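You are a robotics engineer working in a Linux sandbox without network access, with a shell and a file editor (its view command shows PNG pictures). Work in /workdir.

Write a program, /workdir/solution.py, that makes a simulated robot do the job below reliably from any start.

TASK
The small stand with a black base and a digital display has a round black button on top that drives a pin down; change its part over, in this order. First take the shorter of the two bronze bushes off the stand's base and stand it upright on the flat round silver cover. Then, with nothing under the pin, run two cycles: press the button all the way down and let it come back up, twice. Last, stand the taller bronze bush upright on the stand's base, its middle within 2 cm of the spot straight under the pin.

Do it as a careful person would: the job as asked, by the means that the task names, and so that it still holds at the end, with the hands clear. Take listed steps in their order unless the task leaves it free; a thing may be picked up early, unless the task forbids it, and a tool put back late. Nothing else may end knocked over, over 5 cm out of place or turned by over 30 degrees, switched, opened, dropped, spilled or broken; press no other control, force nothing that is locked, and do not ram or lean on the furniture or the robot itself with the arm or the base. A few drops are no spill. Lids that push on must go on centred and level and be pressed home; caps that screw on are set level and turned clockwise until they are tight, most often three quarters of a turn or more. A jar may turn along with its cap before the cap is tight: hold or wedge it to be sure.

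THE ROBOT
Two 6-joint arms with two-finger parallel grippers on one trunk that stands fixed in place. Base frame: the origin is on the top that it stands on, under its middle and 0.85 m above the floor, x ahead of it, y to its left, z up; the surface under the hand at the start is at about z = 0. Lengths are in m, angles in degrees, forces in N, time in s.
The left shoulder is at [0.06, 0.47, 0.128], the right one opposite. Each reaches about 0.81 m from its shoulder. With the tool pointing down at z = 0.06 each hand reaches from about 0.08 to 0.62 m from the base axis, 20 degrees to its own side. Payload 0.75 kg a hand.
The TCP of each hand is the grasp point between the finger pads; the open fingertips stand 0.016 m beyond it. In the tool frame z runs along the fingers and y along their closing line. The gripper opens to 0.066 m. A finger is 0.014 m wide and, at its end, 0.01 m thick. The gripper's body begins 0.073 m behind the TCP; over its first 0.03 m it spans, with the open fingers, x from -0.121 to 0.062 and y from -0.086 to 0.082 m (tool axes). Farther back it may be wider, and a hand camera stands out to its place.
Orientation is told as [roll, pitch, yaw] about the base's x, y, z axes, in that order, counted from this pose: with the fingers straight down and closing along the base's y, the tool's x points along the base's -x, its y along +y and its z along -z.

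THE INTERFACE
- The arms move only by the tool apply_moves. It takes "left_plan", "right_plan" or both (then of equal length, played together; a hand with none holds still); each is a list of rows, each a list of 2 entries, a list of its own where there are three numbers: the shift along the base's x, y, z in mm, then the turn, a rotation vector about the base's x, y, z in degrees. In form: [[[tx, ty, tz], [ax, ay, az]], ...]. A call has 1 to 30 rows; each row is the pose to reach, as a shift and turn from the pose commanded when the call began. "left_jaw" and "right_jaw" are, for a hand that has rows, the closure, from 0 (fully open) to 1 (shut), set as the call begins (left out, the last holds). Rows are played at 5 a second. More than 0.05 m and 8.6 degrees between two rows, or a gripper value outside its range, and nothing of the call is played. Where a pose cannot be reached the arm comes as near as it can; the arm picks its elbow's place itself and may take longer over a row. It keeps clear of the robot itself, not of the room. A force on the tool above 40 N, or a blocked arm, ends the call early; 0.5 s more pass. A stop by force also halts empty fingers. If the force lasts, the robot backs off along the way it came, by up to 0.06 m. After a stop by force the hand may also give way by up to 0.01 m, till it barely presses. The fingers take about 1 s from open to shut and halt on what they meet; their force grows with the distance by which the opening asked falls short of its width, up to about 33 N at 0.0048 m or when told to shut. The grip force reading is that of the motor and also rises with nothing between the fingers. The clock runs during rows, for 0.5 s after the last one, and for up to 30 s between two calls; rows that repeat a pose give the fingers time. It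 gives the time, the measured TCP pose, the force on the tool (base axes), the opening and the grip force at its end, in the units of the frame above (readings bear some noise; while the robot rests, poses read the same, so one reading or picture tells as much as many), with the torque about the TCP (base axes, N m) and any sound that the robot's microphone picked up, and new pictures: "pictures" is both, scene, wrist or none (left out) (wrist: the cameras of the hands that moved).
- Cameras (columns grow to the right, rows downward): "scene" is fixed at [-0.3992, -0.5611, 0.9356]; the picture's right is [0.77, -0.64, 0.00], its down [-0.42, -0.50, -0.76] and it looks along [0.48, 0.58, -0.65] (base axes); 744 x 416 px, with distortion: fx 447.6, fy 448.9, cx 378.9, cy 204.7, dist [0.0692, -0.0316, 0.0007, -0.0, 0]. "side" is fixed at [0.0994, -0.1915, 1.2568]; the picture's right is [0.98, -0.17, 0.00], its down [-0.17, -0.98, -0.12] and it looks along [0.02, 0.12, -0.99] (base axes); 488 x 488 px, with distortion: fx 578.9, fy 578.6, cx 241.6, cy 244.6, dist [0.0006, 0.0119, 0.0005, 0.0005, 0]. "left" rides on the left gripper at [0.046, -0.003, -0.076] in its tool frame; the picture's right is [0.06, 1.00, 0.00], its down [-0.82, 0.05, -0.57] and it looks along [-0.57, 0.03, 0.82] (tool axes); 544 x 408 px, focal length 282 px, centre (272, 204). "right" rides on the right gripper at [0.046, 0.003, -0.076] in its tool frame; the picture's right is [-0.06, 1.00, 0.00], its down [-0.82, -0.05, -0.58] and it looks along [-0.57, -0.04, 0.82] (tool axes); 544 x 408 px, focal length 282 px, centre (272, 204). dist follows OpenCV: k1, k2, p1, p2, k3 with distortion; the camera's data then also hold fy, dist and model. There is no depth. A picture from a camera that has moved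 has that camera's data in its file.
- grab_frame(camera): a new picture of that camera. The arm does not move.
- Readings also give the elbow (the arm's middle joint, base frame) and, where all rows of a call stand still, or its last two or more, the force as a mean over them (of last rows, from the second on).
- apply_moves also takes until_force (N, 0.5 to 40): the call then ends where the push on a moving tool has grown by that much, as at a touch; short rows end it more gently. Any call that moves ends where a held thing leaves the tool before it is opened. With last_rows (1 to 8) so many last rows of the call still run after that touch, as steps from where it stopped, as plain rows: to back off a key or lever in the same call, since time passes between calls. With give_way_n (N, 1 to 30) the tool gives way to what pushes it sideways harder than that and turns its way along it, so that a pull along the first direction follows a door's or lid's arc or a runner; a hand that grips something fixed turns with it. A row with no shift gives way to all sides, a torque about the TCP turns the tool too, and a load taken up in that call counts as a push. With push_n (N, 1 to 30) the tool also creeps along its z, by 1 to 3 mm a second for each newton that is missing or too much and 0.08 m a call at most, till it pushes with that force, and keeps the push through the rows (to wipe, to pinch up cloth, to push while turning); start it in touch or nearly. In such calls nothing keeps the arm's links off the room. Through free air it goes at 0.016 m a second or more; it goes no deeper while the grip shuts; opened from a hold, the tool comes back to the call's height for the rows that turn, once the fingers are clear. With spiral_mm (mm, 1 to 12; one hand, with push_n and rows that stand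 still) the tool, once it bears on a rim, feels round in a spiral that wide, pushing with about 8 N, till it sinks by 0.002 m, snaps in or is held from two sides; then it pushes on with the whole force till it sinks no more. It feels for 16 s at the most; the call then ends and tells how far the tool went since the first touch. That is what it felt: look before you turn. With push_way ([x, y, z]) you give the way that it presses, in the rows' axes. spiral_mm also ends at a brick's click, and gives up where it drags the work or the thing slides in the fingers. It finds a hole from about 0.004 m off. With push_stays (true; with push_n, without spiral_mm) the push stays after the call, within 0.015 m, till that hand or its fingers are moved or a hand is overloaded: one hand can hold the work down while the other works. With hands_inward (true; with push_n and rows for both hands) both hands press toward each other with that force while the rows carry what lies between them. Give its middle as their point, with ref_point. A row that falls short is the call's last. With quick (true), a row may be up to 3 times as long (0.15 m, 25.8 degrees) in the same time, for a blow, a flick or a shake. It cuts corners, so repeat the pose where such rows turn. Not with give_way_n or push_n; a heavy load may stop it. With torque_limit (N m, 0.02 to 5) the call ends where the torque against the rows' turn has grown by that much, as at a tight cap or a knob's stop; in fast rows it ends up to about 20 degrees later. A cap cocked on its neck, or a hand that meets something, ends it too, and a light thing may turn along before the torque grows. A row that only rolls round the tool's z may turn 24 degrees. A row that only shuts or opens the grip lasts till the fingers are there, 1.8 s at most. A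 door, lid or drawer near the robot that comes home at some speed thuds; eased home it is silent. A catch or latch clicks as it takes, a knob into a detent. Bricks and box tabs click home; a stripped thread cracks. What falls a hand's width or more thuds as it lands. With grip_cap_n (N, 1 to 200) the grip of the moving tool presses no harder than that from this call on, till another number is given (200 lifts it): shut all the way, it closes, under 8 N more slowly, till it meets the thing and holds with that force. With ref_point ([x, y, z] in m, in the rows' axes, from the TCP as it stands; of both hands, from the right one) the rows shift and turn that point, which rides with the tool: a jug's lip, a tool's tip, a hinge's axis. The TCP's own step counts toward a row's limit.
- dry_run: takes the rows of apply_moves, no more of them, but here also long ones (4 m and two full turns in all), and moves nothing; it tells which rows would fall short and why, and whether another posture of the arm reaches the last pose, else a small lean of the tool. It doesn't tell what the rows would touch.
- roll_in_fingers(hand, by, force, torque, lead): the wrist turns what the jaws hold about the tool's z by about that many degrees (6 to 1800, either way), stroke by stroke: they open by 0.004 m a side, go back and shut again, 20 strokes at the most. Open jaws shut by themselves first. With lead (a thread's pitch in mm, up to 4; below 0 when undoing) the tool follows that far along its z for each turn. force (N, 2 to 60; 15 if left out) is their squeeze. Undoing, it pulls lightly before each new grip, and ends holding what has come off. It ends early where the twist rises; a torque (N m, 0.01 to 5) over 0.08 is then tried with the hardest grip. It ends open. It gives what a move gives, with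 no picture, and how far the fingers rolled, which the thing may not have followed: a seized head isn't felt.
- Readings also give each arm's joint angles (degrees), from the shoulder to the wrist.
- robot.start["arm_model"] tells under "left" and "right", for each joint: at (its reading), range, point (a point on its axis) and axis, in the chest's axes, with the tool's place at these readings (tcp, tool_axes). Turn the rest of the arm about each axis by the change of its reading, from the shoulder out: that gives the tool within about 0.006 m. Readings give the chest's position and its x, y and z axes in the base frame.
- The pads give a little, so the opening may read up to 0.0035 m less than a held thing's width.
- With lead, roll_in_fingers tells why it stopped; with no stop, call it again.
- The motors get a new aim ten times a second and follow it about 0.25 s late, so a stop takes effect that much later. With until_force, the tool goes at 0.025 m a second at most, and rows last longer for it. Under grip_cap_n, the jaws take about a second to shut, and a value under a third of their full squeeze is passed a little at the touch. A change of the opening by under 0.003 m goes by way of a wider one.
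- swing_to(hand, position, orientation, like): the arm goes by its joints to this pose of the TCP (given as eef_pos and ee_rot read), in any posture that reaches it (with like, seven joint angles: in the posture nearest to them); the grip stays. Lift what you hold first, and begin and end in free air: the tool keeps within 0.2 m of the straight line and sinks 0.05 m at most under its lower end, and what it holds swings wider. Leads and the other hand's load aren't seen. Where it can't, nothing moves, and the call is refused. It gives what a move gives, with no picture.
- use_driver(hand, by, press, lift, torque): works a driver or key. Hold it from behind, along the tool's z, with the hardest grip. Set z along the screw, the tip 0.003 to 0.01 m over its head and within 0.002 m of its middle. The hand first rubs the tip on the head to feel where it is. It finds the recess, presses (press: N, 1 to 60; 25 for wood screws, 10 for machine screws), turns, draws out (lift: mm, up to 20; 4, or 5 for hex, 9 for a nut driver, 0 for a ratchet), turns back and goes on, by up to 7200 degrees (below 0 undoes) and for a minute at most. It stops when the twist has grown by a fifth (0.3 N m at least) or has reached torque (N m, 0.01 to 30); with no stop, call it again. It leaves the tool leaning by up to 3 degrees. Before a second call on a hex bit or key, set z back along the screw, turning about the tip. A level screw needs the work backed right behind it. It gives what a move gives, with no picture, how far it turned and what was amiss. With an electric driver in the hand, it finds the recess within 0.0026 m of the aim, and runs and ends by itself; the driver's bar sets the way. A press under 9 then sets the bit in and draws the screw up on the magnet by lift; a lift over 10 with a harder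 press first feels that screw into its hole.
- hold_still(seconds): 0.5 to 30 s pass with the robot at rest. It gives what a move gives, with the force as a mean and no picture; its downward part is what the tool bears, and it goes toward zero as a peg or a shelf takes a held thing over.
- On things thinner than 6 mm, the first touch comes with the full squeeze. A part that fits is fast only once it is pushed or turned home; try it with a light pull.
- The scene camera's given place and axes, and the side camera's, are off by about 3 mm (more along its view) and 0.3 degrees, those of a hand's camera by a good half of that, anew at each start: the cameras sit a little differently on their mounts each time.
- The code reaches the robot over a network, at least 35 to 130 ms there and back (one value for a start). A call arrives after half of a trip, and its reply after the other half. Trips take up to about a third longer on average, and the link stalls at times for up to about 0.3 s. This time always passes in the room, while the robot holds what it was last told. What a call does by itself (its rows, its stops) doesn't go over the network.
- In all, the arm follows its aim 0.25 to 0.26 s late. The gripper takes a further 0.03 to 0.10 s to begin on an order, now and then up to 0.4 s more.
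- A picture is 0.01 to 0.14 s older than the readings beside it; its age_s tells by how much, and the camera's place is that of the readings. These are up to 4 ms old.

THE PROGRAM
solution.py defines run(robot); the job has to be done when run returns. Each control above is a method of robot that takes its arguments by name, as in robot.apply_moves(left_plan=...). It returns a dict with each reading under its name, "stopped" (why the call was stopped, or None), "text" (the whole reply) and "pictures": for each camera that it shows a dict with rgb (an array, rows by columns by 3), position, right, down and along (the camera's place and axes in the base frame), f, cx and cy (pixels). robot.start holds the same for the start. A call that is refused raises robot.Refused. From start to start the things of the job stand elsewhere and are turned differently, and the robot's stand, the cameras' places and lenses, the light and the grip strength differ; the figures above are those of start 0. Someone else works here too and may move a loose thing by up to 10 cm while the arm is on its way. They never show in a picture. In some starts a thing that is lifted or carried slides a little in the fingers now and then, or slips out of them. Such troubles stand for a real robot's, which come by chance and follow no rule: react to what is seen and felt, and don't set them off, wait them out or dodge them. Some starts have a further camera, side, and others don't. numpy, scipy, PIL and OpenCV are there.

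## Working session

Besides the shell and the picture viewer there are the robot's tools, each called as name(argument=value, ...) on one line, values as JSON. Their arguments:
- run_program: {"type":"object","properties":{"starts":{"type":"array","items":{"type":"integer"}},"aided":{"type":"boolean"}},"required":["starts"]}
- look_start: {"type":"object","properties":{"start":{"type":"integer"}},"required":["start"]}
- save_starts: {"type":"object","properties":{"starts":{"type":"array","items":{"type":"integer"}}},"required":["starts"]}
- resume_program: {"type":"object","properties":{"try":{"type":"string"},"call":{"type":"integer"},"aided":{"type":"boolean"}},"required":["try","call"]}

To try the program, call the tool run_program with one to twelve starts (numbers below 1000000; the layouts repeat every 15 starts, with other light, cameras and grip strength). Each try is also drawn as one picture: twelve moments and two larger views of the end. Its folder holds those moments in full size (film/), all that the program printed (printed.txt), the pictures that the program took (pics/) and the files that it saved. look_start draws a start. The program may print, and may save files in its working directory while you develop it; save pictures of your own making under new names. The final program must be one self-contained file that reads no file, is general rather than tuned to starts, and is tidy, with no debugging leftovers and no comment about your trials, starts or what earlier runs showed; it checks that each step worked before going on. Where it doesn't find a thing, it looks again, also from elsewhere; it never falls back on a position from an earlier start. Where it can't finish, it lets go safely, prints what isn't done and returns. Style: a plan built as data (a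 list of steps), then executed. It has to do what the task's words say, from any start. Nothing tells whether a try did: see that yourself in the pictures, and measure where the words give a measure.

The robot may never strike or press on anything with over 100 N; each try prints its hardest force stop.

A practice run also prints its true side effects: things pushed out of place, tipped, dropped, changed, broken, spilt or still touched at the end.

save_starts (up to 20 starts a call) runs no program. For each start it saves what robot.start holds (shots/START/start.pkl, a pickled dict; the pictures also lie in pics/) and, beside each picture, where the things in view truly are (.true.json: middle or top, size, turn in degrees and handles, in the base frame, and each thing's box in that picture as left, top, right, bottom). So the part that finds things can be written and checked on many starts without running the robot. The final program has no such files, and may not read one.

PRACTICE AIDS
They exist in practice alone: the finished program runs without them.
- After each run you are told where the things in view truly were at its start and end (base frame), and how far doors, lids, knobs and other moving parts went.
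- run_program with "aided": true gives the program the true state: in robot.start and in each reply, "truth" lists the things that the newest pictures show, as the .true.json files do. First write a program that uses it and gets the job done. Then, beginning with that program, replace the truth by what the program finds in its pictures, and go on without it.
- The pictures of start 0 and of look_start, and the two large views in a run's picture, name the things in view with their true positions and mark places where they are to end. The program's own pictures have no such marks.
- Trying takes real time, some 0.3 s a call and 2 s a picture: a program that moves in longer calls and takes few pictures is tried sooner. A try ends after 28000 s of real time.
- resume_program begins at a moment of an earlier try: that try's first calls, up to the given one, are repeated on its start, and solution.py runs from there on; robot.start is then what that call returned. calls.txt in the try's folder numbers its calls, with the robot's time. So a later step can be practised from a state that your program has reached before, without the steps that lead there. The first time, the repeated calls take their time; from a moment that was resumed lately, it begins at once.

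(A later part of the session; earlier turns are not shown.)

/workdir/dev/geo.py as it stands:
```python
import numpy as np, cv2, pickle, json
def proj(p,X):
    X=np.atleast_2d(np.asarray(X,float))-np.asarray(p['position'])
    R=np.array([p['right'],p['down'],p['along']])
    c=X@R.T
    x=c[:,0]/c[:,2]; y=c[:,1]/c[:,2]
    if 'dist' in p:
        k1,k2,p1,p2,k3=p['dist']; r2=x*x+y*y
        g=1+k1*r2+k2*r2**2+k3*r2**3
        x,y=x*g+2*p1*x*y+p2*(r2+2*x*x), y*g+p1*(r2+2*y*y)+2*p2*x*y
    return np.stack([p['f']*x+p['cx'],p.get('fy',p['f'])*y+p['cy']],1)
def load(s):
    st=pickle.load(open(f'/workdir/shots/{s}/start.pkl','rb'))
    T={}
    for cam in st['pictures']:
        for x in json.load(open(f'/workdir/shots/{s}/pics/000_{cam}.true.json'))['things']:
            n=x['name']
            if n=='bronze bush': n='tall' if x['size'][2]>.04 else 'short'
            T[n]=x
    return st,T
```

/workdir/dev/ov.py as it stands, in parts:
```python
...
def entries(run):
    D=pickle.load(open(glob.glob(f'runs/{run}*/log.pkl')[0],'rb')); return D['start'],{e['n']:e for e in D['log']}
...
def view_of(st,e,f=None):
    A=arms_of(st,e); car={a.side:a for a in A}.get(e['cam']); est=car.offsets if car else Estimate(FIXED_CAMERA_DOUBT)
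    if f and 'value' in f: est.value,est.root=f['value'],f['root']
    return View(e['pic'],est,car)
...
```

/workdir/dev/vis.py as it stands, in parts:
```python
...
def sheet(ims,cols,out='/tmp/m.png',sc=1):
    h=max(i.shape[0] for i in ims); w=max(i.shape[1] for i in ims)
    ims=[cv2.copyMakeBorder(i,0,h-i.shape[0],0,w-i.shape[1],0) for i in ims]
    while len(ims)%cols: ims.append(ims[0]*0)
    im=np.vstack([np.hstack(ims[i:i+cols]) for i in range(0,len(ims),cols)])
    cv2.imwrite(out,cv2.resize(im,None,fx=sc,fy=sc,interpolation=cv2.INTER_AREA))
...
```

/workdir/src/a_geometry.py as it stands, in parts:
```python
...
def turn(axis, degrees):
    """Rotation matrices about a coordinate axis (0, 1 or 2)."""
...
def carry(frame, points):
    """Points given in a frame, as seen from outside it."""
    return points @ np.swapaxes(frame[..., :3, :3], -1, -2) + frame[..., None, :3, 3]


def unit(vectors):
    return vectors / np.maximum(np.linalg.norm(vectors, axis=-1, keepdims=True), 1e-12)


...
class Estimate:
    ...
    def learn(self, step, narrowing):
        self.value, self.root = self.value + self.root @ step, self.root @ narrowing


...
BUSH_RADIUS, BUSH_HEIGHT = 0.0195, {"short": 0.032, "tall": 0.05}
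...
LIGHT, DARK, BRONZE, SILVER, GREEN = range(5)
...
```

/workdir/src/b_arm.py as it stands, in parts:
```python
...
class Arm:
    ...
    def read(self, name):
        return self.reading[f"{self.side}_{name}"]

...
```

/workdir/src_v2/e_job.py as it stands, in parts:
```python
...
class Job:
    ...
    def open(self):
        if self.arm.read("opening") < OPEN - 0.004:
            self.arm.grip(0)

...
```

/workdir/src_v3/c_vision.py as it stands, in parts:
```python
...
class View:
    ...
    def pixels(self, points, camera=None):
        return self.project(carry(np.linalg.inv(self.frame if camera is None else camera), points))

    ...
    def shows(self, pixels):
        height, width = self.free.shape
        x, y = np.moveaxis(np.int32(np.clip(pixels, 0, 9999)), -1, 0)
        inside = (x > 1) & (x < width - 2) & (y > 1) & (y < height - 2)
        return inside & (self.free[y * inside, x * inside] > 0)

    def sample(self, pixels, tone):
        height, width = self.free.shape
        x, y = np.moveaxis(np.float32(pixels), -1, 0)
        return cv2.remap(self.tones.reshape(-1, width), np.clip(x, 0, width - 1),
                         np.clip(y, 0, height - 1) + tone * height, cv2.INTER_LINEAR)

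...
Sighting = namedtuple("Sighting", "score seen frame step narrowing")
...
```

```bash
cd /workdir; ls runs/021_start1/pics | grep -c true; cat runs/021_start1/pics/317_side.json | head -30; sed -n 25,100p runs/021_start1/log.txt | cut -c1-220
```

```text
0
{"position": [0.2254, 0.2754, 1.2037], "right": [-0.9863, 0.1649, 0.0], "down": [0.145, 0.8671, -0.4766], "along": [-0.0786, -0.4701, -0.8791], "f": 652.0, "cx": 241.6, "cy": 244.6, "fy": 651.7, "dist": [0.0006, 0.0119, 0.0005, 0.0005, 0], "model": "radial", "age_s": 0.033} swing r [  0.  -34.3  81.1   0.  100.2  -0.1]
 swing r [100.7 -28.1 112.  106.2 -82.7 -97.8]
 grip r 0.066 -> 0.0658
 may_go True
 travel True [ 87.8 -19.7 149.  119.8 -66.1 -58. ] F [-2.3, 2.0, 7.0] t=23.0
PICK short right r0.79 [ 0.329 -0.283  0.066  0.    63.   ]
LOOK ('short',) {'arrived': True}
pic 3 right t=-1.0
   fit stand  W sc 0.88 seen 0.85 at [ 0.332 -0.284  0.   ] d [0. 0. 0.] tilt 0 step 0.7 ERR [-1.2  0.3  0. ]
   fit short  W sc 0.90 seen 1.00 at [ 0.329 -0.284  0.061] d [ 0.5 -0.7  0. ] tilt 0 step 0.1 ERR [-0.7  0.3  0. ]
   offsets [-0.  -0.1 -0.1  0.9  1.2  0.6]
 grip r 0.066 -> 0.0658
 go r [ 0.276 -0.284  0.093  0.    63.   ] miss [1.2 0.3 0.3] F [-1.6, 2.7, 6.2] t=26.7
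LOOK ('short',) {'arrived': False}
pic 4 right t=-1.0
   fit short  W sc 0.80 seen 1.00 at [ 0.328 -0.283  0.061] d [-1.4  0.3  0. ] tilt 0 step 0.6 ERR [-2.1  0.6  0. ]
   offsets [-0.1  0.1  0.   0.9  1.4  0.7]
 go r [ 0.285 -0.284  0.088  0.286 63.   ] miss [-1.   0.5 -0. ] F [-5.3, -9.2, 3.5] t=28.1
 go r [ 0.294 -0.284  0.083  0.215 63.   ] miss [ 1.  -0.4  0.2] F [-3.6, -8.1, 3.4] t=29.3
 go r [ 0.302 -0.284  0.079  0.143 63.   ] miss [-0.4 -0.1 -0. ] F [-5.2, -8.7, 3.4] t=30.3
 go r [ 0.311 -0.284  0.075  0.072 63.   ] miss [0.1 0.5 0.8] F [-5.5, -7.8, 3.3] t=31.2
 go r [ 0.319 -0.283  0.071  0.    63.   ] miss [ 1.1 -0.7 -0.1] F [-5.5, -8.4, 4.0] t=32.2
LOOK ('short',) {'arrived': False}
pic 5 right t=-1.0
   fit short  W sc 0.85 seen 1.00 at [ 0.328 -0.283  0.061] d [-0.2  0.3  0. ] tilt 0 step 0.1 ERR [-2.3  0.9  0. ]
   offsets [-0.1  0.  -0.   0.9  1.4  0.6]
 go r [ 0.328 -0.283  0.066  0.    63.   ] miss [-0.1 -0.   0.1] F [-6.3, -7.5, 4.6] t=33.7
 grip r 0 -> 0.0395
 go r [ 0.328 -0.283  0.076  0.    63.   ] miss [-1.   0.1 -1.8] F [-1.5, 2.3, -12.9] t=37.4
pic 6 right t=-1.0
   fit short  W sc 0.86 seen 0.67 at [ 0.326 -0.283  0.069] d [-0.5  0.3  0.1] tilt 0 ERR [-2.9  1.2  0.3]
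   hold [4.6 0.3 1.8] slid 0.6 tilt 0.5
 go r [ 0.218 -0.283  0.098  0.    63.   ] miss [ 0.8 -0.6  1.2] F [2.2, -1.1, -10.3] t=40.5
SURVEY
pic 7 scene t=-1.0
pic 8 side t=-1.0
   fit stand  F sc 0.81 seen 0.93 at [ 0.33  -0.284  0.   ] d [-1.3 -0.4  0. ] tilt 0 ERR [-2.5 -0.1  0. ]
   fit stand  F sc 0.49 seen 1.00 at [ 0.333 -0.283  0.   ] d [1.2 0.4 0. ] tilt 0 ERR [-0.1  0.6  0. ]
   fit cover  F sc 0.86 seen 0.31 at [ 0.148 -0.283  0.   ] d [-3.4 -0.5  0. ] tilt 0 ERR [-3.9 -0.   0. ]
   fit cover  F sc 0.93 seen 0.63 at [ 0.152 -0.284  0.   ] d [ 0.1 -1.1  0. ] tilt 0 ERR [-0.5 -0.6  0. ]
   fit tall   F sc 0.90 seen 1.00 at [ 0.135 -0.099  0.025] d [-1.  -1.6  0. ] tilt 0 ERR [ 0.1 -0.1  0. ]
   fit tall   F sc 0.86 seen 1.00 at [ 0.137 -0.096  0.025] d [1.  1.6 0. ] tilt 0 ERR [2. 3. 0.]
   places {'stand': array([ 0.332, -0.284,  0.   ]), 'cover': array([ 0.151, -0.282,  0.   ]), 'tall': array([ 0.136, -0.098,  0.025])} lost set()
 dry right hand would fall short: row 28, 29, 30 (row 28: the arm would meet the robot's body; short by 0.013 m and 0.0 degrees; no clear posture reaches the last pose from here; it does with the tool turned by [-6.0, 0.
 may_go False
 dry right hand would fall short: row 28, 29, 30 (row 28: the arm would meet the robot's body; short by 0.012 m and 0.0 degrees; no clear posture reaches the last pose from here; it does with the tool turned by [-6.0, 0.
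 may_go False
 dry right hand would fall short: row 28, 29, 30 (row 28: the arm would meet the robot's body; short by 0.013 m and 0.0 degrees; no clear posture reaches the last pose from here; it does with the tool turned by [-6.0, 0.
 may_go False
 dry right hand would fall short: row 28, 29, 30 (row 28: the arm would meet the robot's body; short by 0.012 m and 0.0 degrees; no clear posture reaches the last pose from here; it does with the tool turned by [-6.0, 0.
 may_go False
 travel False [ 96.2  -8.9 153.4 109.8 -73.  -38. ] F [2.2, -1.1, -10.3] t=40.5
 may_go True
 STOPPED stopped in row 1 (right hand): the held thing left the tool; the commanded pose is now the measured one time_s: 46.3 left_eef_pos: [0.3002, 0.47, 0.3261] left_ee_rot: [0.1, 0.5, 0.1] left_ft_force: [0.4, 0.5, -0
RECOVER <run_path>.Trouble: the right hand was stopped in row 1 (right hand): the held thing left the tool; the commanded pose is now the measured one
 grip r 0.051 -> 0.0512
SURVEY
pic 9 scene t=-1.0
pic 10 side t=-1.0
   fit stand  F sc 0.81 seen 0.93 at [ 0.331 -0.284  0.   ] d [-1.2 -0.3  0. ] tilt 0 ERR [-2.4 -0.1  0. ]
   fit stand  F sc 0.50 seen 1.00 at [ 0.333 -0.284  0.   ] d [1.2 0.2 0. ] tilt 0 ERR [-0.   0.5  0. ]
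   fit cover  F sc 0.86 seen 0.31 at [ 0.148 -0.283  0.   ] d [-3.3 -0.7  0. ] tilt 0 ERR [-3.8 -0.2  0. ]
   fit cover  F sc 0.94 seen 0.77 at [ 0.15  -0.281  0.   ] d [-1.1  1.6  0. ] tilt 0 ERR [-1.6  2.1  0. ]
   fit short  F sc 0.44 seen 1.00 at [0.582 0.012 0.016] d [12.   6.3  0. ] tilt 0 ERR [343.9 325.4  -3. ]
   fit short  F sc 0.64 seen 1.00 at [0.576 0.007 0.019] d [6.1 0.6 0. ] tilt 90 ERR [338.1 319.7   0.5]
   fit short  F sc 0.64 seen 1.00 at [0.575 0.009 0.019] d [4.8 2.7 0. ] tilt 90 ERR [336.8 321.7   0.5]
   fit short  F sc 0.63 seen 1.00 at [0.574 0.01  0.019] d [4.1 3.8 0. ] tilt 90 ERR [336.1 322.8   0.5]
   fit short  F sc 0.62 seen 1.00 at [0.575 0.005 0.019] d [ 5.5 -0.8  0. ] tilt 90 ERR [337.5 318.2   0.5]
   fit short  F sc 0.32 seen 0.43 at [ 0.191 -0.342  0.016] d [13.2 10.1  0. ] tilt 0 ERR [-46.5 -28.6  -3. ]
   fit short  F sc 0.36 seen 0.32 at [ 0.182 -0.362  0.019] d [  3.8 -10.2   0. ] tilt 90 ERR [-56.  -48.9   0.5]
   fit short  F sc 0.40 seen 0.37 at [ 0.185 -0.36   0.019] d [ 7.2 -8.   0. ] tilt 90 ERR [-52.5 -46.7   0.5]
   fit short  F sc 0.34 seen 0.27 at [ 0.165 -0.358  0.019] d [-13.5  -6.3   0. ] tilt 90 ERR [-73.3 -45.    0.5]
   fit short  F sc 0.38 seen 0.41 at [ 0.192 -0.347  0.028] d [13.6 -1.9  0. ] tilt 0 ERR [-45.7 -34.3   9. ]
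   fit short  F sc 0.42 seen 0.36 at [ 0.185 -0.357  0.032] d [  6.5 -11.3   0. ] tilt 90 ERR [-52.7 -43.7  12.5]
   fit short  F sc 0.48 seen 0.38 at [ 0.183 -0.357  0.032] d [  4.4 -12.1   0. ] tilt 90 ERR [-54.8 -44.5  12.5]
   fit short  F sc 0.41 seen 0.50 at [ 0.19  -0.354  0.032] d [11.1 -8.7  0. ] tilt 90 ERR [-48.2 -41.1  12.5]
```

```bash
cd /workdir; cat dev/ov.py; cat dev/sum.py; cat dev/vis.py; cat dev/z_hard.py
```

```text
# usage: ov.py run cols scale n n n ...   overlays of logged fits
exec(open('dev/vis.py').read())
def entries(run):
    D=pickle.load(open(glob.glob(f'runs/{run}*/log.pkl')[0],'rb')); return D['start'],{e['n']:e for e in D['log']}
def arms_of(st,e):
    A=arms_for(st,st)
    for a,r in zip(A,e['reads']): a.reading=r; a.bend=int(np.sign(a.joints()[4]))
    return A
def view_of(st,e,f=None):
    A=arms_of(st,e); car={a.side:a for a in A}.get(e['cam']); est=car.offsets if car else Estimate(FIXED_CAMERA_DOUBT)
    if f and 'value' in f: est.value,est.root=f['value'],f['root']
    return View(e['pic'],est,car)
if __name__=='__main__' and sys.argv[0].endswith('ov.py'):
    st,L=entries(sys.argv[1]); ims=[]; k=float(sys.argv[3])
    for n in map(int,sys.argv[4:]):
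        e=L[n]; im=canvas(e['pic'],view_of(st,e),k); best={}
        for f in e['fits']:
            key=(f['name'],f['doubt'][2]>0 and f['doubt'][3]>0)
            if f['name'] in SHAPES and (key not in best or f['fit'][0]>best[key]['fit'][0]): best[key]=f
        txt=str(n)
        for f in best.values():
            v=view_of(st,e,f); v.learn(Sighting(*f['fit'])); draw(im,v,f['name'],f['fit'][2],[Solid(*b) for b in f['blockers']],dict(stand=(0,0,255),cover=(255,0,255)).get(f['name'],(0,255,0)),k); txt+=' %s %.2f'%(f['name'],f['fit'][0])
        if e['cam'] in('left','right'): im=np.ascontiguousarray(im[::-1,::-1])
        cv2.putText(im,txt,(4,16),0,.55,(0,255,255),2); ims.append(im)
    sheet(ims,int(sys.argv[2]))
# compact summary of run logs: sum.py prefix
import sys,glob,re
for d in sorted(glob.glob('runs/'+sys.argv[1]+'*')):
    out=[]; cur=None
    try: lines=open(d+'/log.txt').read().splitlines()
    except: continue
    best={}
    def flush():
        global best
        if best: out.append('['+cur+':'+' '.join('%s%.2f%s'%(k[:2],v[0],v[1]) for k,v in best.items())+']')
        best={}
    for l in lines:
        t=l.split()
        if t[0]=='pic': flush(); cur=t[1]
        elif t[0]=='fit' and t[2]=='W':
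            sc=float(t[4]); m=re.search(r'ERR \[(.*)\]',l); e=''
            if m and t[1]!='stand' and len(sys.argv)>2: e='(%s)'%','.join('%.0f'%float(x) for x in m.group(1).split())
            if float(t[6])>.2 and (t[1] not in best or sc>best[t[1]][0]): best[t[1]]=(sc,e)
        elif t[0] in('PICK','PUT','PRESS','RECOVER'): flush(); out.append('\n  '+(l[:90] if t[0]=='RECOVER' else ' '.join(t[:4] if t[0]=='PICK' else t[:2] if t[0]=='PUT' else t[:1])+' h%s l%s'%tuple(l.strip('] ').split()[-2:])))
        elif t[0] in('lower','display'): flush(); out.append(t[0][:4]+t[-1])
        elif t[0]=='hold' and float(t[-3])>3: flush(); out.append('SLID'+t[-3])
        elif t[0]=='may_go' and t[1]=='False': flush(); out.append('NOGO')
    flush(); print(d[5:],' '.join(out).replace(' 0.',' .').replace('st0.','st.').replace('sh0.','sh.').replace('ta0.','ta.').replace('co0.','co.'))
import sys,pickle,types,time,glob,os; sys.path.insert(0,'dev')
exec(''.join(open(f'src/{f}.py').read() for f in('a_geometry','b_arm','c_vision','c_world','d_planner','e_job')))
from geo import load
np.set_printoptions(suppress=True,linewidth=200,precision=3)
_st=load(0)[0]
def arms_for(read,st=None):
    rb=types.SimpleNamespace(start=st or _st); A=[Arm(rb,x) for x in('right','left')]
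    for a in A: a.reading=read
    return A
def draw(im,view,name,frame,blockers=[],col=(0,0,255),k=1):
    cam=view.frame; pts,out,tone,w,_=view.outline(SHAPES[name],frame,blockers,cam,5)
    if len(pts):
        px=view.pixels(carry(frame,pts),cam)
        for p,s in zip(px,view.shows(px)):
            if s: cv2.circle(im,(int((p[0]+.5)*k*16-8),int((p[1]+.5)*k*16-8)),16,col,-1,cv2.LINE_AA,4)
def canvas(pic,view,k=1):
    im=pic['rgb'][...,::-1].copy(); c,_=cv2.findContours(1-view.free,cv2.RETR_LIST,cv2.CHAIN_APPROX_NONE); cv2.drawContours(im,c,-1,(255,255,0),1)
    return cv2.resize(im,None,fx=k,fy=k,interpolation=cv2.INTER_LINEAR)
def sheet(ims,cols,out='/tmp/m.png',sc=1):
    h=max(i.shape[0] for i in ims); w=max(i.shape[1] for i in ims)
    ims=[cv2.copyMakeBorder(i,0,h-i.shape[0],0,w-i.shape[1],0) for i in ims]
    while len(ims)%cols: ims.append(ims[0]*0)
    im=np.vstack([np.hstack(ims[i:i+cols]) for i in range(0,len(ims),cols)])
    cv2.imwrite(out,cv2.resize(im,None,fx=sc,fy=sc,interpolation=cv2.INTER_AREA))
def step_of(E): return np.r_[E[:3,3]*1000,Rotation.from_matrix(E[:3,:3]).as_rotvec(degrees=True)]

# ---- development harness: first bring a bush into a hard place, then run a part of the job afresh
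class _Setup(Job):
    def targets(self, name, goal):
        return [self.world.rested(name, self.world.places["stand"][:3, 3] + [*self.spot, 0])] if goal else []
    def put(self, goal, target, way):
        name = self.load.name
        Job.put(self, None, target, way)
        if goal: self.placed.add(name)
def _layout(robot):
    t = _S["truth"]; key = np.r_[t["cover"][:2], t["tall"][:2]]
    return int(np.argmin([np.abs(key - k).sum() for k in _KEYS]))
def _afresh(robot, job):
    r = robot.hold_still(seconds=0.5)
    rb = _Robot(robot._r); rb.start = dict(robot.start, **{k: v for k, v in r.items() if k not in ("pictures", "truth")})
    return Job(rb)
def _run(robot):
    job = _Setup(robot)
    for spot in _SPOTS[_layout(robot)]:
        job.spot, job.placed = np.array(spot) / 1000, set()
        print("spot", job.spot, "set up:", job.attempt(Job.move, "short", "stand", troubles=3))
    job.attempt(Job.let_go)
    _w("RECOVER ------ afresh")
    job = _afresh(robot, job)
    job.survey(*SHAPES); print("truly at", ((_S["truth"]["short"] - _S["truth"]["stand"]) * 1000).round())
    print("moved:", job.attempt(Job.move, "short", "cover"), job.attempt(Job.let_go))
```

```bash
cd /workdir; grep -n -E "^pic .* right|PICK|PUT" runs/021_start1/log.txt | cut -c1-80 | sed -n 5,50p
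```

```text
54:pic 6 right t=-1.0
213:PICK tall right r1.00 [ 0.136 -0.098  0.031 30.    63.   ]
215:pic 25 right t=-1.0
222:pic 26 right t=-1.0
231:pic 27 right t=-1.0
237:pic 28 right t=-1.0
298:PICK tall right r0.55 [  0.123  -0.163   0.019 -70.131 -35.   ]
300:pic 33 right t=-1.0
307:pic 34 right t=-1.0
317:pic 35 right t=-1.0
326:pic 36 right t=-1.0
341:PUT None [  0.292  -0.284   0.076 -50.     55.   ]
343:pic 39 right t=-1.0
350:pic 40 right t=-1.0
356:pic 41 right t=-1.0
369:pic 42 right t=-1.0
392:PICK tall right r1.00 [  0.293  -0.285   0.076 -10.     63.   ]
394:pic 45 right t=-1.0
401:pic 46 right t=-1.0
425:PICK tall right r0.59 [  0.386  -0.263   0.076 -80.     55.   ]
427:pic 49 right t=-1.0
436:pic 50 right t=-1.0
445:pic 51 right t=-1.0
452:pic 52 right t=-1.0
461:pic 53 right t=-1.0
467:pic 54 right t=-1.0
482:PUT None [  0.292  -0.234   0.076 -40.     55.   ]
484:pic 57 right t=-1.0
493:pic 58 right t=-1.0
499:pic 59 right t=-1.0
512:pic 60 right t=-1.0
535:PICK tall right r1.00 [ 0.293 -0.236  0.076  0.    63.   ]
537:pic 63 right t=-1.0
544:pic 64 right t=-1.0
553:pic 65 right t=-1.0
562:pic 66 right t=-1.0
578:PUT stand [ 0.332 -0.284  0.076  0.    63.   ]
580:pic 69 right t=-1.0
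587:pic 70 right t=-1.0
594:pic 71 right t=-1.0
607:pic 72 right t=-1.0
```

```bash
cd /workdir; cat > /tmp/v.py <<'E'
exec(open('dev/ov.py').read().split("if __name__")[0])
st,L=entries('021_start1'); ims=[]
for n in (26,27,34,35,64,65):
    im=L[n]['pic']['rgb'][::-1,::-1,::-1]
    ims.append(np.ascontiguousarray(im[40:360,110:440]))
sheet(ims,3,sc=1.3)
E
python3 /tmp/v.py
```

```text
(no output)
```

View /tmp/m.png

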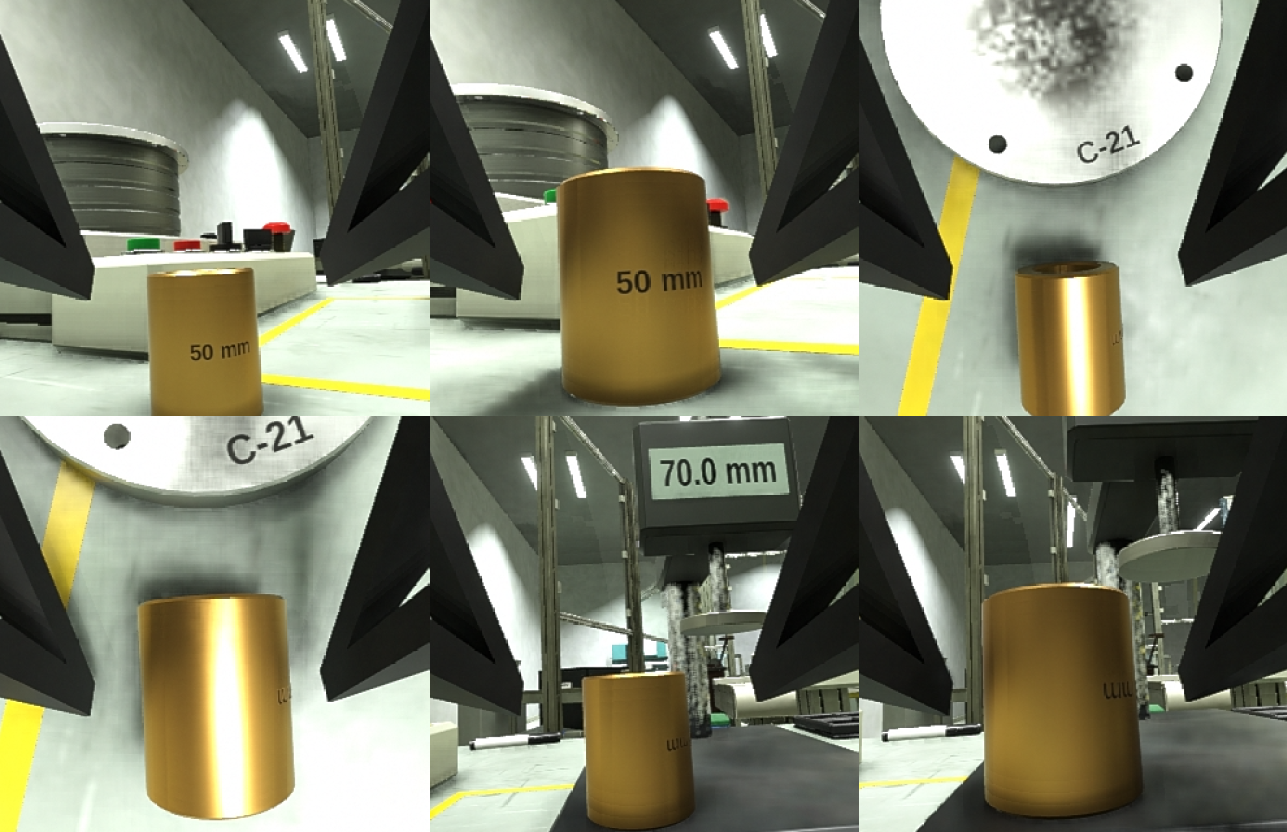

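```bash
cd /workdir; cp -r src src_v4; cat > dev/t_unwrap.py <<'E'
exec(open('dev/ov.py').read().split("if __name__")[0])
def samples(prefixes):
    for d in sorted(x for p in prefixes for x in glob.glob('runs/'+p+'*')):
        try: st,L=entries(d[5:]+'/../'+d[5:])
        except Exception as ex: continue
        for n,e in L.items():
            if e['cam'] in('left','right'):
                for name in BUSH_HEIGHT:
                    fs=[f for f in e['fits'] if f['name']==name and 'value' in f]
                    if fs:
                        f=max(fs,key=lambda f:f['fit'][0])
                        if f['fit'][0]>.5 and f['fit'][1]>.3:
                            v=view_of(st,e,f); v.learn(Sighting(*f['fit'])); yield d[5:],n,name,v,f['fit'][2],e
def unwrap(v,frame,res=.0002,span=75,half=.008):
    eye=carry(np.linalg.inv(frame),v.frame[None,:3,3])[0]; a0=np.degrees(np.arctan2(eye[1],eye[0]))
    ang=a0+np.arange(-span,span,np.degrees(res/BUSH_RADIUS)); z=np.arange(half,-half,-res)
    P=BUSH_RADIUS*turn(2,ang)[None,:,:,0]+z[:,None,None]*[0,0,1]
    px=v.pixels(carry(frame,P.reshape(-1,3))).reshape(*P.shape[:2],2)
    return v.sample(px,LIGHT)*40,np.linalg.norm(eye)
if __name__=='__main__' and sys.argv[0].endswith('t_unwrap.py'):
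    ims=[]
    for d,n,name,v,fr,e in samples(sys.argv[1:]):
        u,dist=unwrap(v,fr)
        if dist<.105 and not e['load']:
            im=cv2.cvtColor(np.uint8(np.clip(u/np.percentile(u,90)*220,0,255)),cv2.COLOR_GRAY2BGR); cv2.putText(im,'%s %d %s'%(d[2:],n,name[0]),(2,10),0,.35,(0,255,255),1); ims.append(im)
    print(len(ims)); sheet(ims[:50],5)
E
OMP_NUM_THREADS=1 python3 dev/t_unwrap.py 016 017 018 020
```

```text
28
```

View /tmp/m.png

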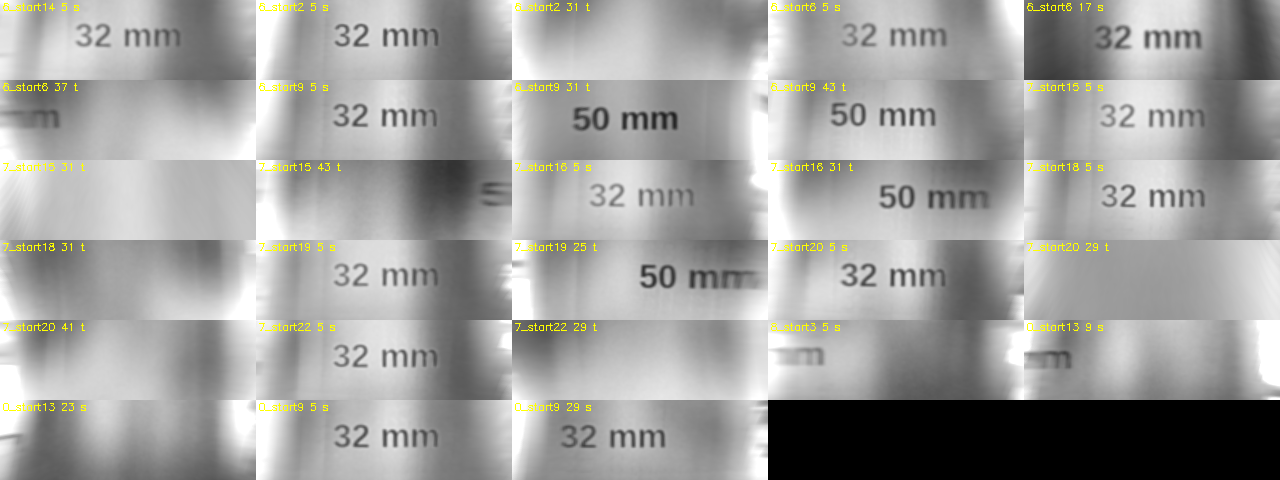

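```bash
cd /workdir; cat > dev/t_label.py <<'E'
exec(open('dev/t_unwrap.py').read().split("if __name__")[0])
print(cv2.__version__)
GRAIN=0.00025
def lettering(name):
    words=[]
    for word,size in ((f"{1000*BUSH_HEIGHT[name]:.0f}",(30,19)),("mm",(46,14))):
        ink=cv2.putText(np.zeros((120,260),np.uint8),word,(20,95),cv2.FONT_HERSHEY_SIMPLEX,3,255,TH)
        x,y,w,h=cv2.boundingRect(ink)
        words.append(np.pad(cv2.resize(ink[y:y+h,x:x+w],size,interpolation=cv2.INTER_AREA),((23-size[1],4),(5,5))))
    return cv2.GaussianBlur(np.float32(np.hstack(words)),(0,0),BL)
def scores(v,frame,name):
    eye=carry(np.linalg.inv(frame),v.frame[None,:3,3])[0]; a0=np.degrees(np.arctan2(eye[1],eye[0]))
    ang=a0+np.arange(-90,90,np.degrees(GRAIN/BUSH_RADIUS)); z=np.arange(.007,-.007,-GRAIN)
    P=BUSH_RADIUS*turn(2,ang)[None,:,:,0]+z[:,None,None]*[0,0,1]
    px=v.pixels(carry(frame,P.reshape(-1,3))).reshape(*P.shape[:2],2)
    u=v.sample(px,LIGHT); bg=cv2.morphologyEx(u,cv2.MORPH_CLOSE,np.ones((25,1)))
    ink=np.float32((1-u/np.maximum(bg,.1))*v.shows(px)*(np.abs(ang-a0)<66))
    T=lettering(name)
    return [cv2.matchTemplate(ink,np.ascontiguousarray(t),cv2.TM_CCOEFF_NORMED).max() for t in (T,T[::-1,::-1])],np.percentile(ink,98),np.linalg.norm(eye),np.degrees(np.arcsin(abs(unit(eye)[2])))
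S=list(samples(sys.argv[1:]))
for TH,BL in((9,1.),(12,1.),(12,1.6),(15,1.3)):
    R=np.array([[*s[0],*s[1:]] for s in (scores(v,fr,name) for d,n,name,v,fr,e in S)])
    d=R[:,0]-R[:,1]
    print(TH,BL,len(R),'up>.6:',(R[:,0]>.6).sum(),'up>.7',(R[:,0]>.7).sum(),'diff>.1',(d>.1).sum(),'diff>.15',(d>.15).sum(),'wrong',np.sort(d)[:6].round(2),'at',R[np.argsort(d)[:6],1].round(2), 'wrong with >.55', np.sort(d[R[:,1]>.55])[:4].round(2))
TH,BL=12,1.
R=np.array([[*s[0],*s[1:]] for s in (scores(v,fr,name) for d,n,name,v,fr,e in S)])
im=np.full((500,1000,3),255,np.uint8)
for r in R:
    c=(0,0,255) if r[4]>35 else (255,0,0) if r[3]<.16 else (0,150,0)
    cv2.circle(im,(int(r[0]*500),int(500-r[1]*500)),2,c,-1); cv2.circle(im,(500+int(r[0]*500),int(500-r[2]*500)),2,c,-1)
cv2.line(im,(0,500),(500,0),(0,0,0)); cv2.imwrite('/tmp/m.png',im)
E
OMP_NUM_THREADS=1 python3 dev/t_label.py 016 017 018 020
```

```text
Traceback (most recent call last):
  File "/workdir/dev/t_label.py", line 1, in <module>
    exec(open('dev/t_unwrap.py').read().split("if __name__")[0])
    ~~~~^^^^^^^^^^^^^^^^^^^^^^^^^^^^^^^^^^^^^^^^^^^^^^^^^^^^^^^^
  File "<string>", line 1
    exec(open('dev/ov.py').read().split("
                                        ^
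SyntaxError: unterminated string literal (detected at line 1)
```

View /tmp/m.png

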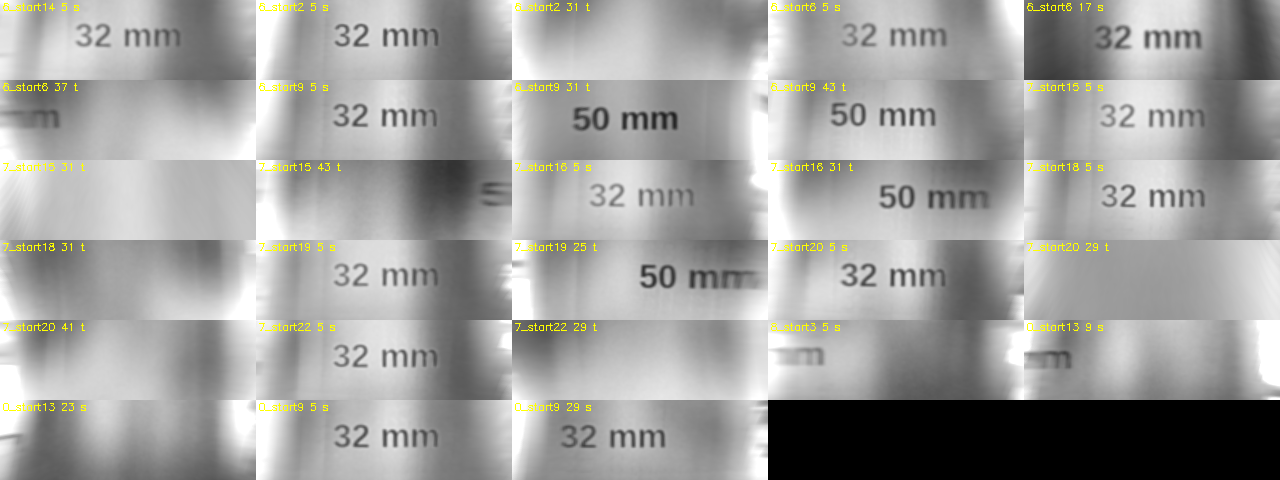

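```bash
cd /workdir; sed -i "1s/.*/exec(open('dev\/t_unwrap.py').read())/" dev/t_label.py; OMP_NUM_THREADS=1 python3 dev/t_label.py 016 017 018 020
```

```text
4.12.0
9 1.0 336 up>.6: 176 up>.7 160 diff>.1 195 diff>.15 185 wrong [-0.12 -0.11 -0.11 -0.1  -0.09 -0.08] at [0.23 0.3  0.48 0.36 0.27 0.21] wrong with >.55 []
12 1.0 336 up>.6: 177 up>.7 162 diff>.1 191 diff>.15 184 wrong [-0.14 -0.13 -0.12 -0.12 -0.11 -0.09] at [0.24 0.31 0.37 0.51 0.3  0.22] wrong with >.55 []
12 1.6 336 up>.6: 177 up>.7 163 diff>.1 187 diff>.15 183 wrong [-0.16 -0.16 -0.15 -0.13 -0.12 -0.11] at [0.27 0.41 0.34 0.57 0.35 0.43] wrong with >.55 [-0.13]
15 1.3 336 up>.6: 177 up>.7 162 diff>.1 188 diff>.15 180 wrong [-0.2  -0.17 -0.15 -0.15 -0.14 -0.11] at [0.3  0.36 0.59 0.41 0.38 0.24] wrong with >.55 [-0.15  0.35  0.35]
```

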